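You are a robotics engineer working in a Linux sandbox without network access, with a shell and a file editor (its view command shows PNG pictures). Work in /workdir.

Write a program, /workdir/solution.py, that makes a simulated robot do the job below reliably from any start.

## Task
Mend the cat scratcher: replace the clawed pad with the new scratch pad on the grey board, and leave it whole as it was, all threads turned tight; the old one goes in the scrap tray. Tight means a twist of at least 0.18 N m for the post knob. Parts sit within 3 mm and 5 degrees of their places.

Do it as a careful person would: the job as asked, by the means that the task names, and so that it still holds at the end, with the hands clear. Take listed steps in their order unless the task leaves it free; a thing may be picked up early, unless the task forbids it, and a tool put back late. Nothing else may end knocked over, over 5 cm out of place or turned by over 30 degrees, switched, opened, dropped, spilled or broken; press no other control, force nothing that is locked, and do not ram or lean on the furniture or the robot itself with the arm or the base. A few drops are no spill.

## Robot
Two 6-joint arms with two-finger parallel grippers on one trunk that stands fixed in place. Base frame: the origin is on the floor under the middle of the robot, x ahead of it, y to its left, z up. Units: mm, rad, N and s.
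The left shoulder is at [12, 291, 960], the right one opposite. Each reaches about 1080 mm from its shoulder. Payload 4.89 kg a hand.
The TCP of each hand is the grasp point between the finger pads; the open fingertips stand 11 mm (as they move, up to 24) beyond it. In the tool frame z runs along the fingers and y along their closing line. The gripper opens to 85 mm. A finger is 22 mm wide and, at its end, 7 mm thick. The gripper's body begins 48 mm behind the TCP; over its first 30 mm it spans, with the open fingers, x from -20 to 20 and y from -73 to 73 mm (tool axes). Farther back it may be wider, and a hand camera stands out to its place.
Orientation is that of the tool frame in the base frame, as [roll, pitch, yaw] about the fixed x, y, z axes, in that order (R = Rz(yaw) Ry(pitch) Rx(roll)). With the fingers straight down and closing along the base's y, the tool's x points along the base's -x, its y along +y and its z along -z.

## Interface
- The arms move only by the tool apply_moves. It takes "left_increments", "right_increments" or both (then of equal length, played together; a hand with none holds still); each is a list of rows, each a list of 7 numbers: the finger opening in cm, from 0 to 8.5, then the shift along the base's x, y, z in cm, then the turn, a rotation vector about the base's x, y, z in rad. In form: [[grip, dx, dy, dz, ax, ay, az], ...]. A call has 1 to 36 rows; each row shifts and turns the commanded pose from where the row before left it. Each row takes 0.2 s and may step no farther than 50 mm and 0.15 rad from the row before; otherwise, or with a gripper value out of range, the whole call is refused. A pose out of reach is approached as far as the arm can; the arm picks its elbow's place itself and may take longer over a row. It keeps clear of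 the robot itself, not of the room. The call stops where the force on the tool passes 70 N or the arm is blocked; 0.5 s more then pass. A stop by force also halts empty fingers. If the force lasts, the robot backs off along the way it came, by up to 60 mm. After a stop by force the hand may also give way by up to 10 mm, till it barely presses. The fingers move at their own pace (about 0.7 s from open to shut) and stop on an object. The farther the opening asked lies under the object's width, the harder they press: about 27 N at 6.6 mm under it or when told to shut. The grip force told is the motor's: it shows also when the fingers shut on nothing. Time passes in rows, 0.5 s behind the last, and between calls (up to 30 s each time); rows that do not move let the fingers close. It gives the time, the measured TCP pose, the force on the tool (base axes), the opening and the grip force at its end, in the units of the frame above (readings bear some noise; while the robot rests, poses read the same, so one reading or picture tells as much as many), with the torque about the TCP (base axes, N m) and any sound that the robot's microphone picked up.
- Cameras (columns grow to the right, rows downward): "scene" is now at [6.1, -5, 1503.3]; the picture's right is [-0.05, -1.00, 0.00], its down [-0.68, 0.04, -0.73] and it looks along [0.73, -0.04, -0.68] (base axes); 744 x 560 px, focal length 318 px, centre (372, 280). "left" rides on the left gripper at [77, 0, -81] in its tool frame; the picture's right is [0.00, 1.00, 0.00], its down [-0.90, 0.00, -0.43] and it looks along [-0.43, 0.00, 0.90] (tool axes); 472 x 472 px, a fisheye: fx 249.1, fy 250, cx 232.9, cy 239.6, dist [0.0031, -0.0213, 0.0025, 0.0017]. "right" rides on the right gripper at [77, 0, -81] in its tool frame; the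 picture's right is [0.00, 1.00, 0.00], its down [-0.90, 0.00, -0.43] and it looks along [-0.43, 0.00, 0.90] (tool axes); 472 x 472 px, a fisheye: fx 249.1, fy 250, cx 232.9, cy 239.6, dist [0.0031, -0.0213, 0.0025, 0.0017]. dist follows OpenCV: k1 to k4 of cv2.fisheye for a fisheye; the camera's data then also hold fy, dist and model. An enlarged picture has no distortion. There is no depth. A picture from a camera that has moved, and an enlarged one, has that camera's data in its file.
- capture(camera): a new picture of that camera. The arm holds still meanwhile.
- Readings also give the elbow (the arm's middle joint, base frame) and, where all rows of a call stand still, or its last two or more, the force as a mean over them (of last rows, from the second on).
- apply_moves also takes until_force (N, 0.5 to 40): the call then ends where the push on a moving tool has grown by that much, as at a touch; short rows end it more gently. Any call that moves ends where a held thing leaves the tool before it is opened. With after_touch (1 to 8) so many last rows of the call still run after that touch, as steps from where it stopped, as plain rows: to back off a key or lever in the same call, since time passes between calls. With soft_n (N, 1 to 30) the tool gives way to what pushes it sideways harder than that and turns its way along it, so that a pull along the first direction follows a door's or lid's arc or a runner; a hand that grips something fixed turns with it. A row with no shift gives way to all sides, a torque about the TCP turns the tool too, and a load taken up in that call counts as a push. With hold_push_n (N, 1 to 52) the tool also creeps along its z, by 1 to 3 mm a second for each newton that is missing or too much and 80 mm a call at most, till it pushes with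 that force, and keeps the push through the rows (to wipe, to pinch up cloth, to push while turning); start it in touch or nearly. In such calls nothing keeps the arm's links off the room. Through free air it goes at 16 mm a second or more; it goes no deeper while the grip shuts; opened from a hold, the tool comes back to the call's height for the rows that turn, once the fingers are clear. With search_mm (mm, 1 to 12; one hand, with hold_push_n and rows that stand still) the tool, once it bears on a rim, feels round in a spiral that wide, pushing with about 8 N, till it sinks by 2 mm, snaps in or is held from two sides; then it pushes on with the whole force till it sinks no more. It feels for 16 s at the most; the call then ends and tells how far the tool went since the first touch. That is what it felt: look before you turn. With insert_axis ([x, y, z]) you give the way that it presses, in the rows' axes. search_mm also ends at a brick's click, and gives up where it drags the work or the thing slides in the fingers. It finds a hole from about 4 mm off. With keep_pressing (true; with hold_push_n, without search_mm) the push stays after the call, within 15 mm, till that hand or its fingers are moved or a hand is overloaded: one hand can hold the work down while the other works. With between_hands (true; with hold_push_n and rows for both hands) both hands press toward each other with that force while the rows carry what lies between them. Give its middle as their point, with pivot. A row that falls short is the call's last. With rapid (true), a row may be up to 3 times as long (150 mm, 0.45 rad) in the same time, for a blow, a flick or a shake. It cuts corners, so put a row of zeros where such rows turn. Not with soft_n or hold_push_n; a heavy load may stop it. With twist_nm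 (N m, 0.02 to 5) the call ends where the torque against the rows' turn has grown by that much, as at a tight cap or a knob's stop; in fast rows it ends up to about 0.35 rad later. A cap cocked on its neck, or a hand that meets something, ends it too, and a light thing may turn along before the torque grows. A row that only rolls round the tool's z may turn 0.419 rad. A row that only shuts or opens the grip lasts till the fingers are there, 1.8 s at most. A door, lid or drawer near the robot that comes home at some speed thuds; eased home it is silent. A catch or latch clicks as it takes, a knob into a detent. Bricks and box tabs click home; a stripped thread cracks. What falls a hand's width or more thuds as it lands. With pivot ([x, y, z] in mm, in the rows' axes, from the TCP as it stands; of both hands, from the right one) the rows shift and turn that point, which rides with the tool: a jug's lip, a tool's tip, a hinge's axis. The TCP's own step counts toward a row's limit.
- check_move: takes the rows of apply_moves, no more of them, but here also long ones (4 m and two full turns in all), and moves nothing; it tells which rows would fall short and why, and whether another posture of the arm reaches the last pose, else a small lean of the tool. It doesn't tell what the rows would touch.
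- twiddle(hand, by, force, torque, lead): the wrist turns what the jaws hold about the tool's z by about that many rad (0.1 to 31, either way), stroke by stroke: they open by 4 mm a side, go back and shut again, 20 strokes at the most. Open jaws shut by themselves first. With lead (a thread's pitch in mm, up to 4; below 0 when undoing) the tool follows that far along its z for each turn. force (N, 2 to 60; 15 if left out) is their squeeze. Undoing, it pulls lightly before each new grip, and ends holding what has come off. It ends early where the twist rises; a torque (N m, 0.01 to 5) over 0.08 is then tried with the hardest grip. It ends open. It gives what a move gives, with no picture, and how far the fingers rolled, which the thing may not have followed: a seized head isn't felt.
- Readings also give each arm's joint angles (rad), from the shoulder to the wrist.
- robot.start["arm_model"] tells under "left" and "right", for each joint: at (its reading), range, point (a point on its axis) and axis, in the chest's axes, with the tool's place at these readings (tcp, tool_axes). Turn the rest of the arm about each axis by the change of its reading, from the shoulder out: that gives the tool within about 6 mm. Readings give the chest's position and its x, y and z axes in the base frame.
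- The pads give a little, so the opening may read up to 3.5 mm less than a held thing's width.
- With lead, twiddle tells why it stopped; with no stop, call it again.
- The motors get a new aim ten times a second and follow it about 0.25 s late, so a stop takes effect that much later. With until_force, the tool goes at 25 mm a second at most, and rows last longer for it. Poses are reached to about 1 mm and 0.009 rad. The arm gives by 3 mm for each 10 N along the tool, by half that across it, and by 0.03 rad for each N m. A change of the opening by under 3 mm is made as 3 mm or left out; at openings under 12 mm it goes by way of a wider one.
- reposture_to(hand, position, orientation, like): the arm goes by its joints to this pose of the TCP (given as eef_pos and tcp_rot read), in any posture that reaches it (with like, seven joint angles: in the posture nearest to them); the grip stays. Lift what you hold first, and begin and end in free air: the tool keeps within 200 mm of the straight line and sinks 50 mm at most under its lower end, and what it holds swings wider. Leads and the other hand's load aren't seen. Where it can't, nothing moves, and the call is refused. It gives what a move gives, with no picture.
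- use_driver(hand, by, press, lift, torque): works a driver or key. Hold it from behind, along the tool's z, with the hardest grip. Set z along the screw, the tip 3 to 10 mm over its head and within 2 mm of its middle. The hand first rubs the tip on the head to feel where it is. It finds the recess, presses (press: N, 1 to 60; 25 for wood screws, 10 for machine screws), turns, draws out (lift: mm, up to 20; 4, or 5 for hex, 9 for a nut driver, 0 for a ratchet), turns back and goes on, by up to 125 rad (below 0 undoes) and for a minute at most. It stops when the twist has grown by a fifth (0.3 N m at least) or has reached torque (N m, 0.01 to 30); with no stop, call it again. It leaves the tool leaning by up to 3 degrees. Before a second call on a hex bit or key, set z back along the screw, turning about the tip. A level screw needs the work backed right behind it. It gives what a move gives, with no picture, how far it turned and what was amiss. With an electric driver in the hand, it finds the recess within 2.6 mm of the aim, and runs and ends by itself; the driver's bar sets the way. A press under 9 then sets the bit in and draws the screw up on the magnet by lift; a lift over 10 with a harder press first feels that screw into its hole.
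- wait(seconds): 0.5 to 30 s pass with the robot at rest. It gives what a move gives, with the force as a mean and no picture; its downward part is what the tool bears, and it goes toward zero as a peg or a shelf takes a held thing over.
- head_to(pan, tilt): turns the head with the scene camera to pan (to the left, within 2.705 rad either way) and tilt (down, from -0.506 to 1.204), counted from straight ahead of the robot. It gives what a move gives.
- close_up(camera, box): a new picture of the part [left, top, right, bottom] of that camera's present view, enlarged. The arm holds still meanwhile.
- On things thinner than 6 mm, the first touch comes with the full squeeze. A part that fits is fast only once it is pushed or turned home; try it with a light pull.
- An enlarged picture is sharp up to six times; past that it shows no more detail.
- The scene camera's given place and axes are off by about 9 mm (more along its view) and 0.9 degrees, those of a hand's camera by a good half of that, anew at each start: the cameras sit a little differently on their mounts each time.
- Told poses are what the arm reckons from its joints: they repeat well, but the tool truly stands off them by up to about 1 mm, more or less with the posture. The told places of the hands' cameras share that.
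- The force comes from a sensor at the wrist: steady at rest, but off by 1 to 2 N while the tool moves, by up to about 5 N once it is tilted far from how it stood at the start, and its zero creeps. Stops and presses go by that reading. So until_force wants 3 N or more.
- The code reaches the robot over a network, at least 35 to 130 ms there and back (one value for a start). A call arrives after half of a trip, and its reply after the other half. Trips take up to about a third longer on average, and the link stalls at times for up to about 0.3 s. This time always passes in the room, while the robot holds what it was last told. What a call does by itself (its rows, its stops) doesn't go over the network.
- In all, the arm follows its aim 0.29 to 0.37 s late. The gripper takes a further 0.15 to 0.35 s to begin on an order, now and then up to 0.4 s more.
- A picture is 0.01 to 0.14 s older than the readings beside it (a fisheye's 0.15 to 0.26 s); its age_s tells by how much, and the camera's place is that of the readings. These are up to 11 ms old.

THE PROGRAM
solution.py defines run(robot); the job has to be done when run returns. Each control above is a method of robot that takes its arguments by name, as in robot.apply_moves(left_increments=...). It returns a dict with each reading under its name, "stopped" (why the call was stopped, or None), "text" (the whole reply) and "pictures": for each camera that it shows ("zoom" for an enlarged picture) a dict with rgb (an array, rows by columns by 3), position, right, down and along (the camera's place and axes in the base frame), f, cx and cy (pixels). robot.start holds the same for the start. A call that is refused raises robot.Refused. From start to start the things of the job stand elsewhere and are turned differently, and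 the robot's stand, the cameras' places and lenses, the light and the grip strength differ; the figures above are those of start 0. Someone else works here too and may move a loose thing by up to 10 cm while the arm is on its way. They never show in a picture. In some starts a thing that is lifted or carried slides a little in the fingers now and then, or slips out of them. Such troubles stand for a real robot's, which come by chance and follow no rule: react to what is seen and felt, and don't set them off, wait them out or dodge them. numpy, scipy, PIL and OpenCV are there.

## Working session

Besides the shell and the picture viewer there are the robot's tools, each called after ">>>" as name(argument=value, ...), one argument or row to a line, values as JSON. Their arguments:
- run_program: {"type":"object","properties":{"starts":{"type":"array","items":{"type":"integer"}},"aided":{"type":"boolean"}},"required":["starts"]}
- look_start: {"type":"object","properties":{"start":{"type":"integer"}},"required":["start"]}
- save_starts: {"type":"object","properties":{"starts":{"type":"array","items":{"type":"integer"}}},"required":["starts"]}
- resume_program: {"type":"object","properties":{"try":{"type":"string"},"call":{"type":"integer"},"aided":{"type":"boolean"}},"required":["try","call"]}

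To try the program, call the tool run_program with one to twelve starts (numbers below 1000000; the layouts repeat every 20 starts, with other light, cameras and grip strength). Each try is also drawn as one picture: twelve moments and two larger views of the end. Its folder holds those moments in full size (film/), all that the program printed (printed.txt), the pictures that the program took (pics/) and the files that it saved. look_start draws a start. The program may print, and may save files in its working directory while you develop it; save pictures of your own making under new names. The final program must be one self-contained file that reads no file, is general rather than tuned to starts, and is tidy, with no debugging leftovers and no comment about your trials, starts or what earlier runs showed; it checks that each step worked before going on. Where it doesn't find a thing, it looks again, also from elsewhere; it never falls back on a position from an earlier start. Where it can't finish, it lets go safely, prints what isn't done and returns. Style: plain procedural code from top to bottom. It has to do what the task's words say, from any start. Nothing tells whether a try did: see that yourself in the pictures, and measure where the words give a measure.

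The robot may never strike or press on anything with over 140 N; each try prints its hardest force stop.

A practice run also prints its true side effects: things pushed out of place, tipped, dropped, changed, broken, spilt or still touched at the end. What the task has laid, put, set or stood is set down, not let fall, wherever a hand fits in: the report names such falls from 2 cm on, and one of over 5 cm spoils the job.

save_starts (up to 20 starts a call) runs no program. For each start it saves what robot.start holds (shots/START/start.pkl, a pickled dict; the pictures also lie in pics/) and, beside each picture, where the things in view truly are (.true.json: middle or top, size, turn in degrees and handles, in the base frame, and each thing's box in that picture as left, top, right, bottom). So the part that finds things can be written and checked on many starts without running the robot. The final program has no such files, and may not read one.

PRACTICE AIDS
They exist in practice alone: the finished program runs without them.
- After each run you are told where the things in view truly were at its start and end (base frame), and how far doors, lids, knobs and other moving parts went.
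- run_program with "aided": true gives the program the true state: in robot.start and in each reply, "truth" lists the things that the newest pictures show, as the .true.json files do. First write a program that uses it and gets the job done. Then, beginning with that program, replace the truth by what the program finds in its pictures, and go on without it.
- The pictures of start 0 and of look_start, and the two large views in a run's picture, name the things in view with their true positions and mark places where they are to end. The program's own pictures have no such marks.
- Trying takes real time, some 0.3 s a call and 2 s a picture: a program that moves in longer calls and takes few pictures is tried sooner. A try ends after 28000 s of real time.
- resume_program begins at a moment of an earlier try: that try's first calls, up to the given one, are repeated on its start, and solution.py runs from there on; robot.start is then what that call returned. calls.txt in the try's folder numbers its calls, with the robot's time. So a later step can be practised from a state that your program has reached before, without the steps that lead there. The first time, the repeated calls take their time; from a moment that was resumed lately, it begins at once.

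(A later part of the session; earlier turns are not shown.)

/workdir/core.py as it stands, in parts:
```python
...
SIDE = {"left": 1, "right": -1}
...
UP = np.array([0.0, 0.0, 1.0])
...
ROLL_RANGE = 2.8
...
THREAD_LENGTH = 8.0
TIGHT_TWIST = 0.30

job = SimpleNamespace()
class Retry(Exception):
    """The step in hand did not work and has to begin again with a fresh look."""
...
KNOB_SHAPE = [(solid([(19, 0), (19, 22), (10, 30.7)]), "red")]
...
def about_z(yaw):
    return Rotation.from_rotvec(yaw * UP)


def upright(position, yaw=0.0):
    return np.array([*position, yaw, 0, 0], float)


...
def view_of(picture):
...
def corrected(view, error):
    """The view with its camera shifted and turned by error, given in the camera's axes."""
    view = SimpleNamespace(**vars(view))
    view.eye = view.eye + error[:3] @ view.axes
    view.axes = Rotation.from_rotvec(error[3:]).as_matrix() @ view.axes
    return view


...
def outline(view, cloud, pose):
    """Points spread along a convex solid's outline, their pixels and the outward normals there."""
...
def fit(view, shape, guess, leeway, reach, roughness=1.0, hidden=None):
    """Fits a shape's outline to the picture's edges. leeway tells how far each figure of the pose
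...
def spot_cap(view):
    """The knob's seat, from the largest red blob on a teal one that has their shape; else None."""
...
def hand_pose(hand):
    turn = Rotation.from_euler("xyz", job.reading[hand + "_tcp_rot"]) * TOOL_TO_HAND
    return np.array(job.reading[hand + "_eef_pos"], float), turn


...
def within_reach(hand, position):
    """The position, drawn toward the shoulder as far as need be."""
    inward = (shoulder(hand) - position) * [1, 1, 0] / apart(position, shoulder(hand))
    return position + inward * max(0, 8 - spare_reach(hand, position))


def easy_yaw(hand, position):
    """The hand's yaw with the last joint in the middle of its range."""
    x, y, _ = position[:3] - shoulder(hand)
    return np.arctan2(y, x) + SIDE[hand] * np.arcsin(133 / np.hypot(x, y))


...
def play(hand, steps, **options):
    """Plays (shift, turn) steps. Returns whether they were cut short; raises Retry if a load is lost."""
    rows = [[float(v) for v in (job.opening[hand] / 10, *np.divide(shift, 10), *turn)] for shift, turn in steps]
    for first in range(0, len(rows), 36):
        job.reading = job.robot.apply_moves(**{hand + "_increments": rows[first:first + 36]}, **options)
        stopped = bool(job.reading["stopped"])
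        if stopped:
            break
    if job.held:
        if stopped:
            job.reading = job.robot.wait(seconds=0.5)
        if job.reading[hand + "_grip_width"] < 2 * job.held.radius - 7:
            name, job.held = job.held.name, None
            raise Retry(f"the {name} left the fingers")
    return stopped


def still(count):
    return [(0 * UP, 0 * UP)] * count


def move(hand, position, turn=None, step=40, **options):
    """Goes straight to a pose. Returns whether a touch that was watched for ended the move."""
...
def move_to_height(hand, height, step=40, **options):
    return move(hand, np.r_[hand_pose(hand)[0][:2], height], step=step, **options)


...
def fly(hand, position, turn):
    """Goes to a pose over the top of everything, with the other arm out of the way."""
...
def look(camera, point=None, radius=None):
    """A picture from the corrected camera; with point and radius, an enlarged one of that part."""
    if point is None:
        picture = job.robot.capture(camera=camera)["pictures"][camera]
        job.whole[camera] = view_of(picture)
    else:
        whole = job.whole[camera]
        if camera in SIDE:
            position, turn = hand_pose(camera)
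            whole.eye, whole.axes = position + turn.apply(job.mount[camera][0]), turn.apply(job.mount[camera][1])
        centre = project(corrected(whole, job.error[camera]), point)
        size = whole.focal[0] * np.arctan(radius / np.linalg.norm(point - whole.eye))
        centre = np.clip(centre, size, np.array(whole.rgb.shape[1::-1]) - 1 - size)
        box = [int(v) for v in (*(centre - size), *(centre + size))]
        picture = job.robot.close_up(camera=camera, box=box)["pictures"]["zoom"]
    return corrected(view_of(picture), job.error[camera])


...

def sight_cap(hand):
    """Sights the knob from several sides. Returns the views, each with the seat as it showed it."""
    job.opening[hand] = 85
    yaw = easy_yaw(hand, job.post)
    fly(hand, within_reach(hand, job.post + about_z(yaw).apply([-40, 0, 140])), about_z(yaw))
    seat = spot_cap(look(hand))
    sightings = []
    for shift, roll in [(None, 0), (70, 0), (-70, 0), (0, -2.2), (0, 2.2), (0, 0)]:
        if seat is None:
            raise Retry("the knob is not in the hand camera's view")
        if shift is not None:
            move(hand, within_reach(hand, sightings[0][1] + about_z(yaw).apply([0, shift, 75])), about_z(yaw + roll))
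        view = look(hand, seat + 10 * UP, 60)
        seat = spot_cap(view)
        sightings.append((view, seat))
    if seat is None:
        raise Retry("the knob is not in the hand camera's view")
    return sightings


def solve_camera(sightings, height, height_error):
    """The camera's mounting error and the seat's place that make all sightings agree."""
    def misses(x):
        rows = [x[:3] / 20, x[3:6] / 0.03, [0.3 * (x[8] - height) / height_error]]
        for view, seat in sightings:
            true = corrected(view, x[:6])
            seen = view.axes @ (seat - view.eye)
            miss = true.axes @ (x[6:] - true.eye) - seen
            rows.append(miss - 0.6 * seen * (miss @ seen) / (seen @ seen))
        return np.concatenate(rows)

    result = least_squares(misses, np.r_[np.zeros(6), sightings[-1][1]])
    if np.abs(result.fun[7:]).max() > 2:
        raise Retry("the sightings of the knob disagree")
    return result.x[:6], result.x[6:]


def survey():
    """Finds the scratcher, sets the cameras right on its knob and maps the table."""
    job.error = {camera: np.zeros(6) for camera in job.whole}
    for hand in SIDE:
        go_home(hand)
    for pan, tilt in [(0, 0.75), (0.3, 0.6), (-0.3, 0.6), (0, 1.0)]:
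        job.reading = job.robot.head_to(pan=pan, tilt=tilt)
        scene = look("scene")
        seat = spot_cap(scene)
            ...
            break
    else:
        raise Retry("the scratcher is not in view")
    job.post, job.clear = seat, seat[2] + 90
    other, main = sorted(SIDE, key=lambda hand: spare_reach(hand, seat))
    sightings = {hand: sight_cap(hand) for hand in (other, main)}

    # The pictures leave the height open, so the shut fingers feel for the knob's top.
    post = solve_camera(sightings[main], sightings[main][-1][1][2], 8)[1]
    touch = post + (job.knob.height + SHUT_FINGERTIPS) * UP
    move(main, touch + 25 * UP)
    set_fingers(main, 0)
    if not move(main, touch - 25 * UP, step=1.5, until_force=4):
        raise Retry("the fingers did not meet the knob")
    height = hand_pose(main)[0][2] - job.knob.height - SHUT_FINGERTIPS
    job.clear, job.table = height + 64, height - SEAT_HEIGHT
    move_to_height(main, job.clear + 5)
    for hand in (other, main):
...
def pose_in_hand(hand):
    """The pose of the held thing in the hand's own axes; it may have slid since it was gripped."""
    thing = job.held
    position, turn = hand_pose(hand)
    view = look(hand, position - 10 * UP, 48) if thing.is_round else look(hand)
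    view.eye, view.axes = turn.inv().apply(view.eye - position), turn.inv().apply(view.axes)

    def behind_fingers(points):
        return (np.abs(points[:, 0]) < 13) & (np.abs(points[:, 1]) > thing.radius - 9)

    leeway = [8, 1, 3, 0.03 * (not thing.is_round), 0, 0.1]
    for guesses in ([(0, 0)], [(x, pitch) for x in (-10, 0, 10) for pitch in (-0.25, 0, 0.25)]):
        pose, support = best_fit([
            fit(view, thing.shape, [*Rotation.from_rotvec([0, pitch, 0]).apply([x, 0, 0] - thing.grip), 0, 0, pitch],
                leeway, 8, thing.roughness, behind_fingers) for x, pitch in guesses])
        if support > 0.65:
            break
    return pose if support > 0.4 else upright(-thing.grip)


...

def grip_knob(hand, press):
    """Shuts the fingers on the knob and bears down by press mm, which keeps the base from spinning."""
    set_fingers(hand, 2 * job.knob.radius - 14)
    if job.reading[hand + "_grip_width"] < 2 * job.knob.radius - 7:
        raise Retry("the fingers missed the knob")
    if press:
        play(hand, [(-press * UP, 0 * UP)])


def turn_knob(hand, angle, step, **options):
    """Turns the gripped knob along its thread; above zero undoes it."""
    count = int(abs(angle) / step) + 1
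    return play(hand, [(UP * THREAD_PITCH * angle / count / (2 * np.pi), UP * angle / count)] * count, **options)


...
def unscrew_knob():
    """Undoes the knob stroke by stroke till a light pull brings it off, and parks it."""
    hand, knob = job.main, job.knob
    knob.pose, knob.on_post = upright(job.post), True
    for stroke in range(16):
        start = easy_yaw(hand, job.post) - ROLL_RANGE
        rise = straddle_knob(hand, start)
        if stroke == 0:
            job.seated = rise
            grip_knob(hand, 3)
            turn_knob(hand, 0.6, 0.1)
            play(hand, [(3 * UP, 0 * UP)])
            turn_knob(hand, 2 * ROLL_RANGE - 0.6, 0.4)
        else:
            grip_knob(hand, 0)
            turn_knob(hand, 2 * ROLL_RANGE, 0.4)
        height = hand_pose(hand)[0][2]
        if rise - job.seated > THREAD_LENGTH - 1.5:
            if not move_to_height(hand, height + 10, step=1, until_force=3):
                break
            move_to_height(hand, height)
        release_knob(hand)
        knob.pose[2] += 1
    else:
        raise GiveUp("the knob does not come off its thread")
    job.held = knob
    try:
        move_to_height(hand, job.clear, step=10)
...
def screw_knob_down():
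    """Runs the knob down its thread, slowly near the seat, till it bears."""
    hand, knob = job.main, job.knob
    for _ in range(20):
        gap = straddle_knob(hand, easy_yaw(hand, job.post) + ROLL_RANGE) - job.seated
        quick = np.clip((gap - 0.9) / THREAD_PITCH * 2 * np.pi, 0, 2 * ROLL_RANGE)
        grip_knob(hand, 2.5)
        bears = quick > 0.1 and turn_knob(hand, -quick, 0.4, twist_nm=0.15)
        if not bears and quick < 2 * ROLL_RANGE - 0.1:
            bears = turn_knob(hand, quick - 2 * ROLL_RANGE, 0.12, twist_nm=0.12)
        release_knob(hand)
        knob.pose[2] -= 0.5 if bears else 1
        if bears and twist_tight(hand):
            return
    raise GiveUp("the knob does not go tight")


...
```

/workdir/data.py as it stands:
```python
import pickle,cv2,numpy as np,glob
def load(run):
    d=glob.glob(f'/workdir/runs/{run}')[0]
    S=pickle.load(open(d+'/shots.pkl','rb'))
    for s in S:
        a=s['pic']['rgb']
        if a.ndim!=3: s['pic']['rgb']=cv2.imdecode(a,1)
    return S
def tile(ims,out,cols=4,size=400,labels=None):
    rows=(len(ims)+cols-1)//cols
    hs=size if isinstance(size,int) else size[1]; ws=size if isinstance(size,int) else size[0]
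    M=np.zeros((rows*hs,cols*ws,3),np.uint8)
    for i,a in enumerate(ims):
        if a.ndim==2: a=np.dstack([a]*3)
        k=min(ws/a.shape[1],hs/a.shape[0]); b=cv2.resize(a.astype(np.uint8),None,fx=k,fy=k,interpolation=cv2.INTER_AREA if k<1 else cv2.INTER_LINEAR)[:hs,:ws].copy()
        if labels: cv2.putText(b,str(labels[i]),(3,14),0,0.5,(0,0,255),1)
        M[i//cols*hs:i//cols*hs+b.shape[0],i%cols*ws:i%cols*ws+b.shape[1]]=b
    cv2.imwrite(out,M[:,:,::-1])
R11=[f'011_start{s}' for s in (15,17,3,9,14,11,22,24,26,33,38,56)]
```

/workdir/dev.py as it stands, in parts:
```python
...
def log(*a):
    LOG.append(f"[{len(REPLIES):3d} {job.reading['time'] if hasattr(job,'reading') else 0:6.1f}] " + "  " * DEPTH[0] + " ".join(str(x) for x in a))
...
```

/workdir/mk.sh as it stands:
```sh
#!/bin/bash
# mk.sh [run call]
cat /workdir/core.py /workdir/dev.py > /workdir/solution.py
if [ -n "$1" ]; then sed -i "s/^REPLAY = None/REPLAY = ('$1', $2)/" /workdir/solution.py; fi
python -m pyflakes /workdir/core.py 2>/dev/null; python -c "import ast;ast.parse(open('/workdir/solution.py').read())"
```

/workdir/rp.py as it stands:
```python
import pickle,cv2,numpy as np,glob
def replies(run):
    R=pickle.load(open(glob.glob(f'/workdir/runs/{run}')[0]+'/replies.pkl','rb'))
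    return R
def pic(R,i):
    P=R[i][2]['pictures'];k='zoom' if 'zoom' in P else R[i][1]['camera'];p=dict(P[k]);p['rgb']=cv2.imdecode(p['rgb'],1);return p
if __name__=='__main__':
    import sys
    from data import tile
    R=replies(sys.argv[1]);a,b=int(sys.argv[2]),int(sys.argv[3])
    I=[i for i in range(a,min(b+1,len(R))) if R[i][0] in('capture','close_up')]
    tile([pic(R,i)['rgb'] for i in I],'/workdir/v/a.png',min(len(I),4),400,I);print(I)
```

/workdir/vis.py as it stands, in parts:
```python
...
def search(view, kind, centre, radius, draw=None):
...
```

View /workdir/v/a.png

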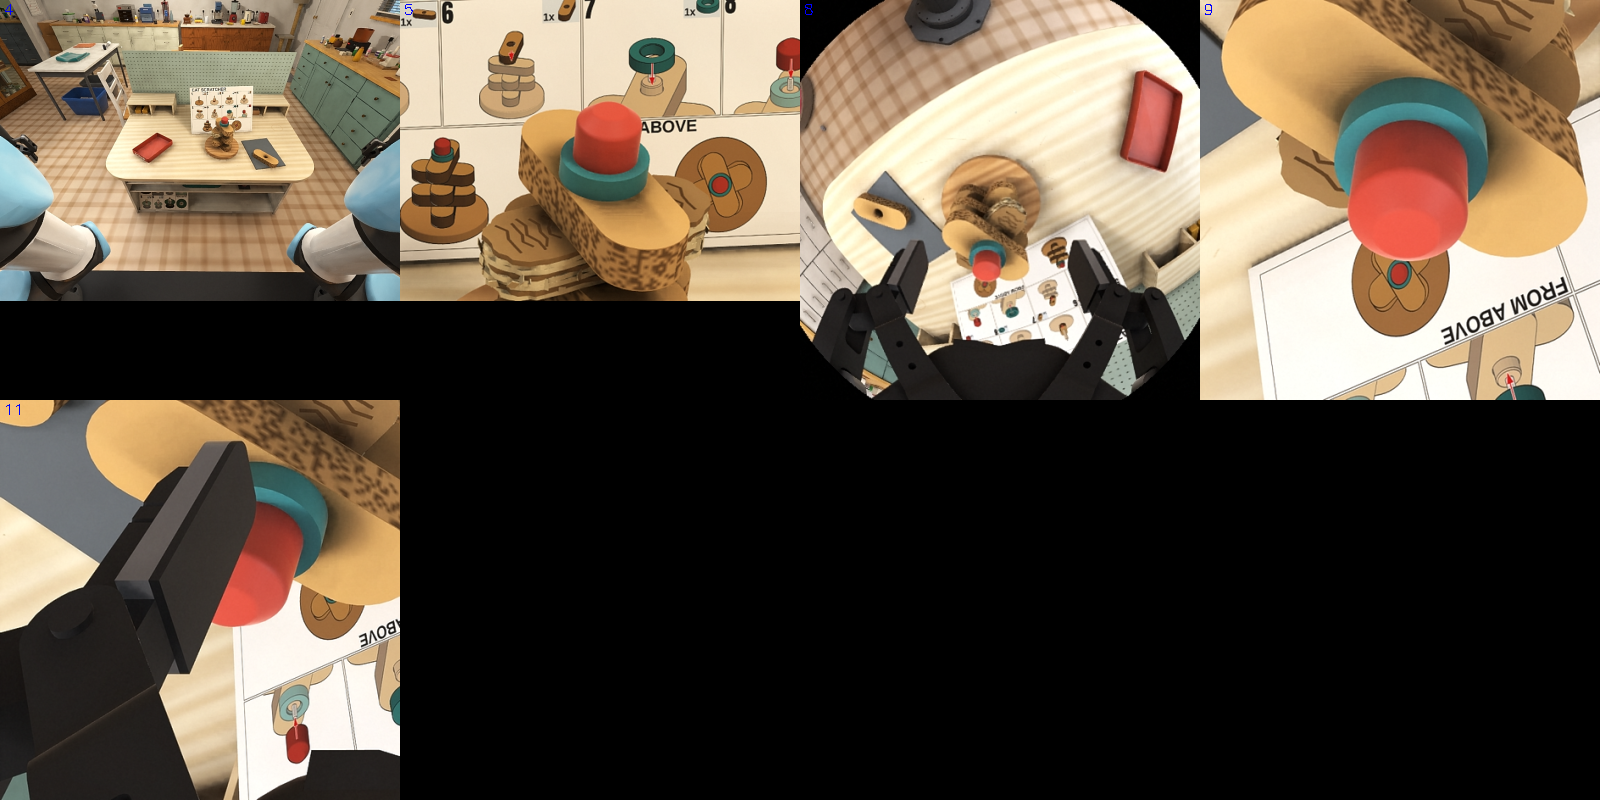

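```bash
cd /workdir; for s in 1 17; do echo == $s; grep -E "survey|straddle|twist|TEXT|!!|in_hand|fit_on_post|search|until_force': 7" runs/013_start$s/log.txt | sed 's/\[0.0, 0.0, 0.0\]//; s/stopped in row//; s/hand): the force on the tool change//; s/yaw  tilt 0 (post knob) | err//' | cut -c1-200; done
```

```text
== 1
[  1    0.0] survey
[ 40   80.4] =survey post [829.9, 51.7, 933.4] | err [-1.1, 0.7] base yaw -78.0 main left err [('left', [-1.4, 6.7, 2.8], [0.3, -0.2, -0.3]), ('right', [-4.5, 0.4, -5.8], [0.0, -0.1, -0.4])] tray [821
[ 47   92.8]   =straddle_knob rise 0.96 support 0.98 [830.5, 51.8, 934.4]  | err [-0.5, 0.8, 0.7]  [-0.5, 0.8] base yaw -78.0
[ 57  110.2]   =straddle_knob rise 2.08 support 0.93 [831.0, 53.2, 935.5]  | err [-0.0, 1.2, 0.8]  [-0.0, 1.2] base yaw -78.0
[ 63  122.2]   =straddle_knob rise 3.20 support 0.94 [830.9, 52.4, 936.6]  | err [-0.1, 0.4, -0.0]  [-0.1, 0.4] base yaw -78.0
[ 68  133.1]   =straddle_knob rise 4.50 support 0.95 [831.1, 52.5, 937.9]  | err [0.1, 0.5, 0.3]  [0.1, 0.5] base yaw -78.0
[ 76  148.3]   =straddle_knob rise 5.49 support 0.93 [831.6, 53.5, 938.9]  | err [-0.4, 0.5, 0.2]  [-0.4, 0.5] base yaw -77.0
[ 82  160.6]   =straddle_knob rise 6.59 support 0.95 [831.6, 53.6, 940.0]  | err [-0.4, 0.6, 0.3]  [-0.4, 0.6] base yaw -77.0
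[ 88  173.2]   =straddle_knob rise 7.85 support 0.92 [831.5, 53.6, 941.2]  | err [-0.5, 0.6, 0.6]  [-0.5, 0.6] base yaw -77.0
[ 95  191.0]     =pose_in_hand [-1.6, 0.0, -25.8] [0.0, 0.0, -3.1] support 0.92 | err [-1.9, 0.8, 0.9] yaw  tilt 0 (post knob)
[106  206.7]     =fit_on_post collar [830.7, 53.8, 918.3]  support 0.92 | err [-1.3, -0.2, -1.7] yaw  tilt 0 (post collar)
[116  224.6]     =pose_in_hand [0.0, 0.3, -23.8] [0.0, 0.0, -0.0] support 1.00 | err [-0.7, 0.9, -1.1] yaw  tilt 0 (post collar)
[127  240.4]   =fit_on_post pad [830.6, 53.4, 889.4] [33.4, 0.0, 0.0] support 0.53 | err [-1.4, 0.4, -0.6] yaw 0.4 tilt 0 (scratch pad)
[131  247.4]   =fit_on_post pad [830.4, 54.1, 889.4] [33.3, 0.0, 0.0] support 0.79 | err [-1.6, 1.1, -0.6] yaw 0.3 tilt 0 (scratch pad)
[131  247.4]   =fit_on_post pad [832.1, 54.4, 859.4] [124.2, 0.0, 0.0] support 0.47 | err [0.1, 1.4, -0.6] yaw 1.2 tilt 0 (clawed pad)
[134  249.9]     =fit_on_post good pad [830.6, 54.0, 889.4] [33.3, 0.0, 0.0] support 0.83 | err [-1.4, 1.0, -0.6] yaw 0.3 tilt 0 (scratch pad)
[146  277.4]     =pose_in_hand [-36.4, 1.2, -28.2] [-0.7, 0.0, -0.7] support 0.79 | err [-1.3, -0.3, -2.4] yaw 0.4 tilt 0 (scratch pad)
[157  294.7]   =fit_on_post pad [829.1, 55.2, 859.4] [122.0, 0.0, 0.0] support 0.43 | err [-2.9, 2.2, -0.6] yaw -1.0 tilt 0 (clawed pad)
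[160  297.0]   =fit_on_post pad [829.6, 54.5, 859.4] [122.4, 0.0, 0.0] support 0.78 | err [-2.4, 1.5, -0.6] yaw -0.6 tilt 0 (clawed pad)
[164  304.2]   =fit_on_post pad [831.8, 53.1, 859.4] [121.8, 0.0, 0.0] support 0.78 | err [-0.2, 0.1, -0.6] yaw -1.2 tilt 0 (clawed pad)
[164  304.2]   =fit_on_post pad [831.1, 54.1, 829.4] [223.3, 0.0, 0.0] support 0.62 | err [-0.9, 1.1, -0.6] yaw 0.3 tilt 0 (scratch pad)
[167  306.7]     =fit_on_post clawed pad [831.9, 52.7, 859.4] [121.8, 0.0, 0.0] support 0.84 | err [-0.1, -0.3, -0.6] yaw -1.2 tilt 0 (clawed pad)
[186  343.4]     =pose_in_hand [-34.7, 0.7, -30.6] [0.0, 0.0, -1.0] support 0.95 | err [-0.5, 0.7, -4.9] yaw -0.2 tilt 0 (clawed pad)
[208  386.8]     =pose_in_hand [-34.2, 1.1, -27.6] [-0.8, 0.0, -0.6] support 0.80 | err [-0.5, -0.4, -2.3] yaw -0.7 tilt 1 (scratch pad)
[232  430.2]     =pose_in_hand [-33.9, 0.2, -27.5] [-0.0, 0.0, -0.8] support 0.73 | err [-0.9, 0.5, -2.5] yaw 0.3 tilt 0 (scratch pad)
[234  432.4]     =pose_in_hand [-33.8, 0.3, -27.5] [0.0, 0.0, -0.8] support 0.74 | err [-0.8, -0.3, -2.4] yaw -0.3 tilt 1 (scratch pad)
[237  435.5]     mv l {'until_force': 7}  [812.9, 82.8, 884.6] F [-1.3, 1.2, 5.7] Mz 0.04 w 52.8
[242  449.1]     =fit_on_post new pad [830.9, 53.6, 859.4] [121.8, 0.0, 0.0] support 0.86 | err [-0.1, 0.6, -0.6] yaw -0.2 tilt 0 (scratch pad)
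[242  449.1]     =fit_on_post pad [831.0, 53.6, 829.4] [223.5, 0.0, 0.0] support 0.59 | err [-1.0, 0.6, -0.6] yaw 0.5 tilt 0 (scratch pad)
[256  474.9]     =pose_in_hand [-34.5, -1.3, -27.6] [0.5, 0.0, -1.0] support 0.78 | err [-0.8, 1.0, -1.9] yaw -0.4 tilt 0 (scratch pad)
[258  477.3]     =pose_in_hand [-34.4, -1.3, -27.8] [0.4, 0.0, -1.0] support 0.74 | err [-0.8, 0.5, -2.9] yaw 0.1 tilt 1 (scratch pad)
[262  481.8]     mv l {'until_force': 7} STOP  24 (left d [802.3, 34.2, 915.0] F [0.2, 0.5, 1.1] Mz 0.01 w 53.2
[268  494.1]     =fit_on_post good pad [830.2, 54.2, 889.4] [33.1, 0.0, 0.0] support 0.83 | err [-1.8, 1.2, -0.6] yaw 0.1 tilt 0 (scratch pad)
[268  494.1]     =fit_on_post pad [830.2, 54.2, 859.4] [121.9, 0.0, 0.0] support 0.63 | err [-0.8, 1.2, -0.6] yaw -0.1 tilt 0 (scratch pad)
[283  519.1]     =pose_in_hand [-0.2, 0.1, -23.5] [0.0, 0.0, -0.2] support 1.00 | err [-0.6, 0.7, -2.0] yaw  tilt 0 (post collar)
[285  521.3]     =pose_in_hand [-0.2, 0.3, -23.2] [0.0, 0.0, 0.1] support 1.00 | err [-1.3, -0.2, -1.8] yaw  tilt 1 (post collar)
[289  525.7]     mv l {'until_force': 7} STOP  14 (left d [830.2, 53.4, 942.0] F [0.3, 0.8, 1.7] Mz 0.04 w 52.0
[295  535.3]     =fit_on_post collar [829.9, 53.2, 917.9]  support 0.89 | err [-1.1, 0.2, -2.1] yaw  tilt 0 (post collar)
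[309  556.9]     =pose_in_hand [-0.7, 0.2, -22.6] [0.0, 0.0, -1.2] support 0.90 | err [-1.8, 1.0, 0.8] yaw  tilt 0 (post knob)
[311  559.0]     =pose_in_hand [-0.9, 0.1, -22.5] [0.0, 0.0, -1.1] support 0.98 | err [-2.3, 0.8, 1.1] yaw  tilt 1 (post knob)
[315  563.5]     mv l {'until_force': 7} STOP  10 (left d [831.0, 53.5, 965.3] F [0.4, 0.0, 1.8] Mz 0.02 w 37.2
[320  572.0]     =fit_on_post post knob [829.9, 53.4, 941.7]  support 0.99 | err [-2.1, 0.4, 0.0] yaw  tilt 0 (post knob)
[327  582.7]   =straddle_knob rise 8.66 support 1.00 [831.6, 53.1, 942.1]  | err [-0.4, 0.1, 0.4]  [-0.4, 0.1] base yaw -77.0
[330  585.4]   mv l {'twist_nm': 0.15}  [831.5, 53.2, 967.0] F [3.6, 1.2, 5.2] Mz 0.06 w 37.5
[336  599.6]   =straddle_knob rise 7.67 support 1.00 [831.3, 53.4, 941.1]  | err [-0.7, 0.4, 0.4]  [-0.7, 0.4] base yaw -77.0
[339  602.2]   mv l {'twist_nm': 0.15}  [830.7, 53.3, 966.1] F [0.3, -0.3, 5.9] Mz 0.05 w 37.5
[345  616.0]   =straddle_knob rise 6.51 support 1.00 [831.6, 53.3, 939.9]  | err [-0.4, 0.3, 0.3]  [-0.4, 0.3] base yaw -77.0
[348  618.7]   mv l {'twist_nm': 0.15}  [831.5, 53.1, 965.2] F [-0.4, -0.1, 5.3] Mz 0.05 w 37.5
[354  632.8]   =straddle_knob rise 5.37 support 1.00 [831.3, 53.4, 938.8]  | err [-0.7, 0.4, 0.1]  [-0.7, 0.4] base yaw -77.0
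[357  635.4]   mv l {'twist_nm': 0.15}  [831.3, 53.2, 963.5] F [1.2, 0.8, 5.4] Mz 0.07 w 38.0
[363  649.2]   =straddle_knob rise 4.37 support 1.00 [831.4, 53.5, 937.8]  | err [-0.6, 0.5, 1.1]  [-0.6, 0.5] base yaw -77.0
[366  651.9]   mv l {'twist_nm': 0.15}  [831.6, 53.3, 962.0] F [0.2, 1.3, 4.8] Mz 0.04 w 37.2
[372  666.0]   =straddle_knob rise 3.18 support 1.00 [831.6, 53.3, 936.6]  | err [-0.4, 0.3, 0.9]  [-0.4, 0.3] base yaw -77.0
[375  668.5]   mv l {'twist_nm': 0.15}  [831.8, 52.8, 961.3] F [-0.5, -0.8, 6.2] Mz 0.06 w 37.5
[381  682.2]   =straddle_knob rise 2.13 support 1.00 [831.4, 53.2, 935.5]  | err [-0.6, 0.2, 0.9]  [-0.6, 0.2] base yaw -77.0
[384  684.9]   mv l {'twist_nm': 0.15}  [831.7, 53.6, 961.4] F [0.1, 3.4, 5.7] Mz 0.07 w 38.0
[385  686.5]   mv l {'twist_nm': 0.12} STOP  30 (left hand): the torque grew by the amount [831.1, 52.6, 960.0] F [1.5, 0.9, 1.1] Mz -0.35 w 37.5
[386  694.8]   twist_tight left
[391  701.9]     =straddle_knob rise 0.03 support 0.85 [830.7, 53.3, 933.4]  | err [-1.3, 0.3, -0.2]  [-1.3, 0.3] base yaw -77.0
[414  730.8]   =twist_tight (np.True_, [0.08, 0.08, 0.08, 0.04, 0.12, 0.15, 0.12, 0.15, 0.17, 0.18, 0.22, 0.18, 0.22, 0.24, 0.31, 0.32, 0.32, 0.28, 0.26, 0.22], '| err [-1.3, 0.3] base yaw -77.0')
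== 17
[  1    0.0] survey
[ 39   74.6] =survey post [772.6, -2.2, 933.3] | err [-1.4, 0.8] base yaw -72.0 main right err [('left', [-1.2, 2.0, 14.9], [0.2, -0.5, -0.7]), ('right', [1.7, 0.9, -4.1], [0.2, 0.0, -0.1])] tray [736
[ 46   86.3]   =straddle_knob rise 1.03 support 0.88 [773.1, -1.9, 934.3]  | err [-0.9, 1.1, 0.7]  [-0.9, 1.1] base yaw -72.0
[ 54  100.2]   =straddle_knob rise 2.35 support 0.89 [773.2, -1.7, 935.6]  | err [0.2, 1.3, 1.0]  [0.2, 1.3] base yaw -72.0
[ 59  110.5]   =straddle_knob rise 3.62 support 0.93 [773.3, -1.7, 936.9]  | err [-0.7, 1.3, 0.3]  [-0.7, 1.3] base yaw -72.0
[ 64  120.9]   =straddle_knob rise 5.18 support 0.93 [773.2, -1.6, 938.5]  | err [-0.8, 1.4, 0.8]  [-0.8, 1.4] base yaw -72.0
[ 69  131.1]   =straddle_knob rise 5.83 support 0.91 [773.3, -1.6, 939.1]  | err [-0.7, 1.4, 0.5]  [-0.7, 1.4] base yaw -72.0
[ 76  144.2]   =straddle_knob rise 7.25 support 0.94 [773.5, -1.9, 940.5]  | err [-0.5, 1.1, 0.9]  [-0.5, 1.1] base yaw -72.0
[ 84  158.5]   =straddle_knob rise 8.30 support 0.97 [773.5, -1.6, 941.6]  | err [-0.5, 1.4, 0.9]  [-0.5, 1.4] base yaw -72.0
[ 91  175.8]     =pose_in_hand [-0.6, 0.2, -26.0] [0.0, 0.0, -4.4] support 1.00 | err [-0.9, 0.5, 0.6] yaw  tilt 1 (post knob)
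[102  190.4]     =fit_on_post collar [772.4, -2.4, 918.6]  support 0.89 | err [-0.6, 0.6, -1.4] yaw  tilt 0 (post collar)
[113  208.2]     =pose_in_hand [0.4, 0.0, -24.6] [0.0, 0.0, 0.2] support 1.00 | err [-0.1, 1.6, -1.1] yaw  tilt 0 (post collar)
[124  223.3]   =fit_on_post pad [771.8, -2.8, 889.3] [38.5, 0.0, 0.0] support 0.78 | err [-2.2, 0.2, -0.7] yaw 0.5 tilt 0 (scratch pad)
[128  227.2]   =fit_on_post pad [772.0, -2.9, 889.3] [38.3, 0.0, 0.0] support 0.77 | err [-2.0, 0.1, -0.7] yaw 0.3 tilt 0 (scratch pad)
[128  227.2]   =fit_on_post pad [771.3, -2.3, 859.3] [128.0, 0.0, 0.0] support 0.50 | err [-2.7, 0.7, -0.7] yaw 0.0 tilt 0 (clawed pad)
[131  229.5]     =fit_on_post good pad [771.9, -2.6, 889.3] [38.3, 0.0, 0.0] support 0.76 | err [-2.1, 0.4, -0.7] yaw 0.3 tilt 0 (scratch pad)
[142  251.7]     =pose_in_hand [-35.2, 0.0, -27.3] [0.1, 0.0, -0.2] support 0.79 | err [-0.5, 1.1, -2.5] yaw 0.1 tilt 0 (scratch pad)
[153  268.2]   =fit_on_post pad [770.8, -1.7, 859.3] [128.8, 0.0, 0.0] support 0.36 | err [-2.2, 1.3, -0.7] yaw -0.2 tilt 0 (clawed pad)
[156  270.3]   =fit_on_post pad [771.7, -1.9, 859.3] [128.2, 0.0, 0.0] support 0.75 | err [-1.3, 1.1, -0.7] yaw -0.8 tilt 0 (clawed pad)
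[160  275.5]   =fit_on_post pad [771.9, -1.8, 859.3] [129.8, 0.0, 0.0] support 0.79 | err [-1.1, 1.2, -0.7] yaw 0.8 tilt 0 (clawed pad)
[160  275.5]   =fit_on_post pad [772.4, -2.0, 829.3] [228.3, 0.0, 0.0] support 0.59 | err [-1.6, 1.0, -0.7] yaw 0.3 tilt 0 (scratch pad)
[165  286.9]     =fit_on_post clawed pad [772.7, -2.6, 859.3] [127.8, 0.0, 0.0] support 0.90 | err [-0.3, 0.4, -0.7] yaw -1.2 tilt 0 (clawed pad)
[179  315.6]     =pose_in_hand [-36.3, -0.1, -30.1] [-0.0, 0.0, -0.1] support 0.93 | err [-0.9, -0.1, -4.8] yaw 0.2 tilt 0 (clawed pad)
[206  357.6]     =pose_in_hand [-30.9, -0.6, -30.3] [-0.4, 0.0, -4.7] support 0.81 | err [-0.0, 0.5, -2.2] yaw 0.3 tilt 4 (scratch pad)
[208  359.7]     =pose_in_hand [-31.0, -0.6, -30.4] [-0.5, 0.0, -4.6] support 0.83 | err [-1.5, 1.1, -2.2] yaw -0.2 tilt 0 (scratch pad)
[210  361.2]     mv r {'until_force': 7} STOP  35 (right  [794.3, -28.1, 885.6] F [0.3, 0.4, 1.5] Mz 0.0 w 52.6
[216  375.4]     =fit_on_post new pad [771.9, -2.2, 859.3] [129.8, 0.0, 0.0] support 0.94 | err [-2.1, 0.8, -0.7] yaw -0.2 tilt 0 (scratch pad)
[216  375.4]     =fit_on_post pad [772.2, -2.0, 829.3] [228.3, 0.0, 0.0] support 0.63 | err [-1.8, 1.0, -0.7] yaw 0.3 tilt 0 (scratch pad)
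[230  398.0]     =pose_in_hand [-34.7, 0.5, -26.7] [-0.2, 0.0, -0.5] support 0.79 | err [-0.4, 0.7, -2.7] yaw 0.2 tilt 0 (scratch pad)
[232  400.2]     =pose_in_hand [-34.9, 0.4, -26.9] [-0.2, 0.0, -0.5] support 0.66 | err [-1.1, 1.3, -2.6] yaw 0.2 tilt 1 (scratch pad)
[236  404.2]     mv r {'until_force': 7} STOP  24 (right  [800.2, 19.8, 914.2] F [0.0, 0.0, 1.4] Mz 0.01 w 52.6
[242  416.0]     =fit_on_post good pad [771.8, -2.2, 889.3] [38.1, 0.0, 0.0] support 0.73 | err [-2.2, 0.8, -0.7] yaw 0.1 tilt 0 (scratch pad)
[242  416.0]     =fit_on_post pad [772.2, -2.6, 859.3] [129.9, 0.0, 0.0] support 0.66 | err [-1.8, 0.4, -0.7] yaw -0.1 tilt 0 (scratch pad)
[258  437.9]     =pose_in_hand [0.6, 0.6, -23.5] [0.0, 0.0, 0.1] support 0.99 | err [-0.3, 1.4, -1.2] yaw  tilt 0 (post collar)
[260  439.8]     =pose_in_hand [1.0, 0.5, -23.6] [0.0, 0.0, -0.1] support 0.95 | err [-0.8, 1.2, -1.7] yaw  tilt 0 (post collar)
[262  441.2]     mv r {'until_force': 7} STOP  15 (right  [771.4, -3.1, 942.2] F [0.1, 0.5, 1.5] Mz 0.01 w 51.9
[268  450.4]     =fit_on_post collar [772.0, -2.7, 918.1]  support 0.89 | err [-1.0, 1.3, -1.9] yaw  tilt 0 (post collar)
[284  472.0]     =pose_in_hand [-1.0, 0.4, -23.5] [0.0, 0.0, -4.3] support 0.96 | err [-1.1, 1.1, 0.6] yaw  tilt 1 (post knob)
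[286  473.9]     =pose_in_hand [-1.0, 0.3, -23.5] [0.0, 0.0, -3.8] support 0.90 | err [-2.6, 0.8, 1.4] yaw  tilt 4 (post knob)
[290  478.0]     mv r {'until_force': 7} STOP  10 (right  [774.4, -1.6, 967.0] F [0.1, -0.2, 1.1] Mz -0.01 w 37.4
[295  485.8]     =fit_on_post post knob [772.0, -2.6, 941.6]  support 0.90 | err [-2.0, 0.4, -0.1] yaw  tilt 0 (post knob)
[300  493.1]   =straddle_knob rise 9.52 support 0.91 [773.6, -1.9, 942.8]  | err [-0.4, 1.1, 1.2]  [-0.4, 1.1] base yaw -72.0
[303  495.5]   mv r {'twist_nm': 0.15}  [773.5, -2.3, 967.9] F [-0.2, -0.8, 6.1] Mz 0.04 w 37.4
[307  506.3]   =straddle_knob rise 8.16 support 0.97 [773.7, -2.0, 941.5]  | err [-0.3, 1.0, 0.8]  [-0.3, 1.0] base yaw -72.0
[310  508.7]   mv r {'twist_nm': 0.15}  [773.6, -2.1, 966.1] F [-0.1, -0.2, 3.8] Mz 0.02 w 37.4
[316  521.3]   =straddle_knob rise 7.01 support 0.96 [773.3, -2.1, 940.3]  | err [-0.7, 0.9, 0.7]  [-0.7, 0.9] base yaw -72.0
[319  523.8]   mv r {'twist_nm': 0.15}  [773.0, -2.5, 965.6] F [-1.3, -0.1, 5.4] Mz 0.04 w 37.4
[324  537.0]   =straddle_knob rise 6.68 support 0.94 [773.5, -1.9, 940.0]  | err [-0.5, 1.1, 1.3]  [-0.5, 1.1] base yaw -72.0
[327  539.5]   mv r {'twist_nm': 0.15}  [773.5, -2.2, 965.0] F [-0.1, -0.8, 5.9] Mz 0.02 w 37.8
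[332  551.5]   =straddle_knob rise 5.00 support 0.97 [773.4, -1.9, 938.3]  | err [-0.6, 1.1, 1.6]  [-0.6, 1.1] base yaw -72.0
[335  554.0]   mv r {'twist_nm': 0.15}  [773.2, -2.3, 963.2] F [-0.8, 0.0, 5.1] Mz 0.02 w 37.4
[341  567.4]   =straddle_knob rise 3.84 support 0.97 [773.5, -2.0, 937.1]  | err [-0.5, 1.0, 1.5]  [-0.5, 1.0] base yaw -72.0
[344  569.8]   mv r {'twist_nm': 0.15}  [773.5, -2.0, 962.6] F [-0.9, -0.5, 6.0] Mz 0.03 w 37.4
[350  583.0]   =straddle_knob rise 2.63 support 0.97 [773.5, -2.1, 935.9]  | err [-0.5, 0.9, 1.3]  [-0.5, 0.9] base yaw -72.0
[353  585.3]   mv r {'twist_nm': 0.15}  [773.0, -2.0, 961.0] F [-3.6, -0.2, 6.7] Mz 0.03 w 37.8
[354  588.2]   mv r {'twist_nm': 0.12} STOP  16 (right hand): the torque grew by the amoun [773.5, -2.0, 960.4] F [-0.8, -0.1, 1.1] Mz -0.27 w 37.8
[355  594.0]   twist_tight right
[360  600.8]     =straddle_knob rise 0.71 support 0.87 [772.6, -2.5, 934.0]  | err [-1.4, 0.5, 0.4]  [-1.4, 0.5] base yaw -72.0
[370  612.8]   =twist_tight (True, [0.18, 0.27, 0.29, 0.3, 0.3, 0.32, 0.32], '| err [-0.4, 0.5] base yaw -72.0')
```

```bash
cd /workdir; grep -h "=set_fingers 23" runs/013_start*/log.txt | awk '{for(i=1;i<=NF;i++) if($i=="gf") printf "%s ",$(i+1)}'; echo; cat > t14.py <<'E'
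from rp import *
from core import *
from data import tile
import core as C, re
def errs(run):
    l=[x for x in open(f'runs/{run}/log.txt') if '=survey' in x][0]
    E=eval(re.search(r"err (\[\('left.*?\)\]) tray",l).group(1))
    return {h:np.r_[a,np.radians(b)] for h,a,b in E}
def draw(v,shape,pose,col=(0,255,0)):
    im=v.rgb.astype(np.uint8).copy()
    for cloud,_ in shape:
        for p in outline(v,cloud,np.array(pose,float))[1]: cv2.circle(im,tuple(int(x) for x in p*16),12,col,-1,cv2.LINE_AA,4)
    return im
if __name__=='__main__':
    ims=[]
    for run,i,j in [('013_start0',47,100),('013_start17',46,91)]:
        R=replies(run);E=errs(run)
        for k in(i,j):
            while R[k][0]!='close_up':k-=1
            h=R[k][1]['camera'];v=corrected(view_of(pic(R,k)),E[h]);print(v.rgb.shape,v.focal)
            m=k
            while h+'_eef_pos' not in R[m][2]: m-=1
            p=np.array(R[m][2][h+'_eef_pos'])
            pose,s=fit(v,KNOB_SHAPE,upright(p-[0,0,26]),[4,4,2,0,0,0],5);print(pose[:3]-p,s)
            ims.append(draw(v,KNOB_SHAPE,pose))
    tile(ims,'v/a.png',2,700)
E
python t14.py
```

```text
27.4 26.9 27.5 26.8 26.9 27.1 27.2 26.8 26.5 26.3 26.5 26.6 26.6 27.1 26.7 27.0 27.7 27.8 27.5 27.9 27.6 28.0 28.0 27.8 27.9 27.6 27.6 28.5 27.9 27.8 27.7 27.8 24.9 25.2 25.0 24.7 25.0 25.3 25.0 24.5 24.6 24.3 24.9 24.9 25.2 25.1 24.6 25.1 
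(472, 472, 3) [588.1 588.1]
[  0.62192614   0.75785154 -25.1153671 ] 1.0
(472, 472, 3) [494.2 494.2]
[  0.4108965   -0.90188463 -24.39371846] 0.6785344441731771
(472, 472, 3) [602.3 602.3]
[  0.89983115   0.31771704 -24.67800936] 0.875
(472, 472, 3) [508.2 508.2]
[ -0.60476511   0.27772443 -27.06240795] 0.6872100830078125
```

View /workdir/v/a.png

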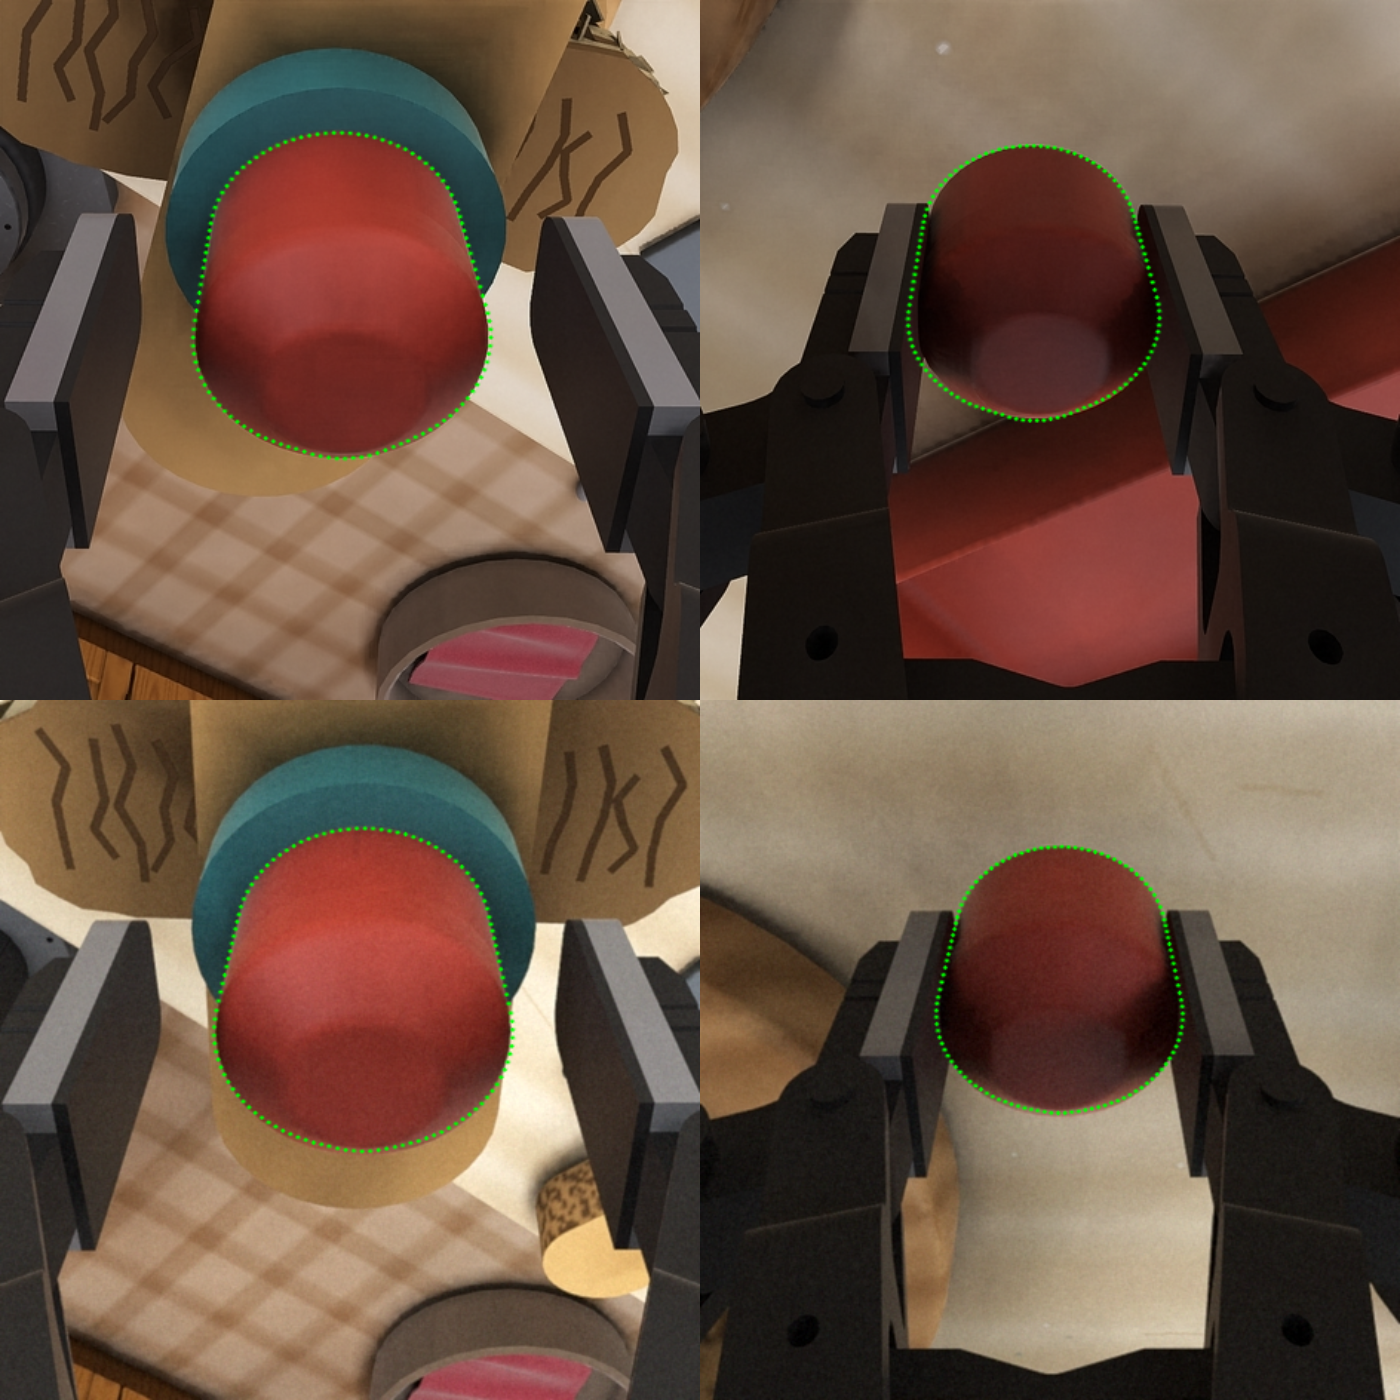

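```bash
cd /workdir; python - <<'E'
s=open('core.py').read()
old=s[s.index('def sight_cap('):s.index('def survey(')]
new='''def sight_cap(hand):
    """Sights the knob from several sides. Returns the views, each with the seat as it showed it."""
    job.opening[hand] = 85
    yaw = easy_yaw(hand, job.post)
    fly(hand, within_reach(hand, job.post + about_z(yaw).apply([-40, 0, 140])), about_z(yaw))
    seat = spot_cap(look(hand))
    if seat is None:
        raise Retry("the knob is not in the hand camera's view")
    sightings = []
    for shift, roll in [(None, 0), (70, 0), (-70, 0), (0, -2.2), (0, 2.2), (0, 0)]:
        if shift is not None:
            move(hand, within_reach(hand, seat + about_z(yaw).apply([0, shift, 75])), about_z(yaw + roll))
        view = look(hand, seat + 10 * UP, 60)
        seen = spot_cap(view)
        if seen is not None:
            sightings.append((view, seen))
    return sightings


def solve_camera(sightings, height, height_error):
    """The camera's mounting error and the seat's place that make the sightings agree.
    A sighting that will not agree, as when a finger hides part of the knob, is left out."""
    def misses(x):
        rows = [x[:3] / 20, x[3:6] / 0.03, [0.3 * (x[8] - height) / height_error]]
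        for view, seat in sightings:
            true = corrected(view, x[:6])
            seen = view.axes @ (seat - view.eye)
            miss = true.axes @ (x[6:] - true.eye) - seen
            rows.append(miss - 0.6 * seen * (miss @ seen) / (seen @ seen))
        return np.concatenate(rows)

    sightings = list(sightings)
    while len(sightings) >= 4:
        result = least_squares(misses, np.r_[np.zeros(6), sightings[-1][1]])
        left = np.linalg.norm(result.fun[7:].reshape(-1, 3), axis=1)
        if left.max() < 1.5:
            return result.x[:6], result.x[6:]
        sightings.pop(np.argmax(left))
    raise Retry("the sightings of the knob disagree")


'''
s=s.replace(old,new)
s=s.replace('''    post = solve_camera(sightings[main], sightings[main][-1][1][2], 8)[1]
''','''    post = solve_camera(sightings[main], seat[2], 20)[1]
''')
s=s.replace('''    leeway = [8, 1, 3, 0.03 * (not thing.is_round), 0, 0.1]
''','''    # The fingers hide the knob's sides, so its outline does not tell its pitch.
    leeway = [8, 1, 3, 0.03 * (not thing.is_round), 0, 0.1 * (thing is not job.knob)]
''')
s=s.replace('''        if stroke == 0:
            job.seated = rise
            grip_knob(hand, 3)
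            turn_knob(hand, 0.6, 0.1)
            play(hand, [(3 * UP, 0 * UP)])
            turn_knob(hand, 2 * ROLL_RANGE - 0.6, 0.4)
        else:
            grip_knob(hand, 0)
            turn_knob(hand, 2 * ROLL_RANGE, 0.4)
        height = hand_pose(hand)[0][2]
        if rise - job.seated > THREAD_LENGTH - 1.5:
            if not move_to_height(hand, height + 10, step=1, until_force=3):
''','''        grip_knob(hand)
        if stroke == 0:
            job.seated = rise
        turn_knob(hand, 0.6, 0.4 if stroke else 0.1)
        turn_knob(hand, 2 * ROLL_RANGE - 0.6, 0.4)
        if rise - job.seated > THREAD_LENGTH - 1.5:
            play(hand, [(PRESS * UP, 0 * UP)] + still(1))
            height = hand_pose(hand)[0][2]
            if not move_to_height(hand, height + 10, step=1, until_force=3):
''')
s=s.replace('''def grip_knob(hand, press):
    """Shuts the fingers on the knob and bears down by press mm, which keeps the base from spinning."""''','''def grip_knob(hand):
    """Shuts the fingers on the knob and bears down a little, which keeps the base from creeping."""''')
s=s.replace('''    if press:
        play(hand, [(-press * UP, 0 * UP)])
''','''    play(hand, [(-PRESS * UP, 0 * UP)])
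''')
s=s.replace('grip_knob(hand, 2.5)','grip_knob(hand)').replace('grip_knob(hand, 3)','grip_knob(hand)')
s=s.replace('TIGHT_TWIST = 0.30\n','TIGHT_TWIST = 0.28\nPRESS = 3.0\n')
s=s.replace('''            name, job.held = job.held.name, None
            raise Retry(f"the {name} left the fingers")
''','''            lost, job.held = job.held, None
            lost.pose = np.r_[hand_pose(hand)[0][:2], lost.pose[2:]]
            raise Retry(f"the {lost.name} left the fingers")
''')
s=s.replace("bears = turn_knob(hand, quick - 2 * ROLL_RANGE, 0.12, twist_nm=0.12)","bears = turn_knob(hand, quick - 2 * ROLL_RANGE, 0.1, twist_nm=0.12)")
open('core.py','w').write(s)
E
python - <<'E'
import sys; sys.path.insert(0,'/workdir')
from rp import *
from core import *
import core as C
for run in ['013_start0','013_start1','013_start17']:
    R=replies(run)
    for h in SIDE:
        S=[(v,spot_cap(v)) for v in [view_of(pic(R,i)) for i in range(1,38) if R[i][0]=='close_up' and R[i][1]['camera']==h]]
        res=[]
        o=C.least_squares
        def ls(*a,**k):
            r=o(*a,**k);res.append(r);return r
        C.least_squares=ls
        a=solve_camera(S,920,20)[1];b=solve_camera(S,934,.3)[1]
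        C.least_squares=o
        print(run,h,a.round(1),b.round(1),np.linalg.norm(res[-1].fun[7:].reshape(-1,3),axis=1).round(2))
E
./mk.sh
```

```text
013_start0 left [728.8 -62.5 934.7] [728.8 -62.5 934. ] [0.19 0.47 0.33 0.3  0.26 0.21]
013_start0 right [728.8 -63.1 931.4] [728.8 -63.1 934. ] [0.23 0.36 0.53 0.19 0.21 0.26]
013_start1 left [829.9  51.7 931.5] [829.9  51.7 934. ] [0.21 0.28 0.4  0.31 0.29 0.19]
013_start1 right [830.3  51.7 927.2] [830.3  51.7 934. ] [0.27 0.3  0.23 0.14 0.15 0.17]
013_start17 left [772.4  -2.5 943.7] [772.4  -2.5 934. ] [0.32 0.31 0.46 0.14 0.12 0.32]
013_start17 right [772.6  -2.3 928.8] [772.6  -2.2 934. ] [0.15 0.5  0.36 0.37 0.49 0.15]
```

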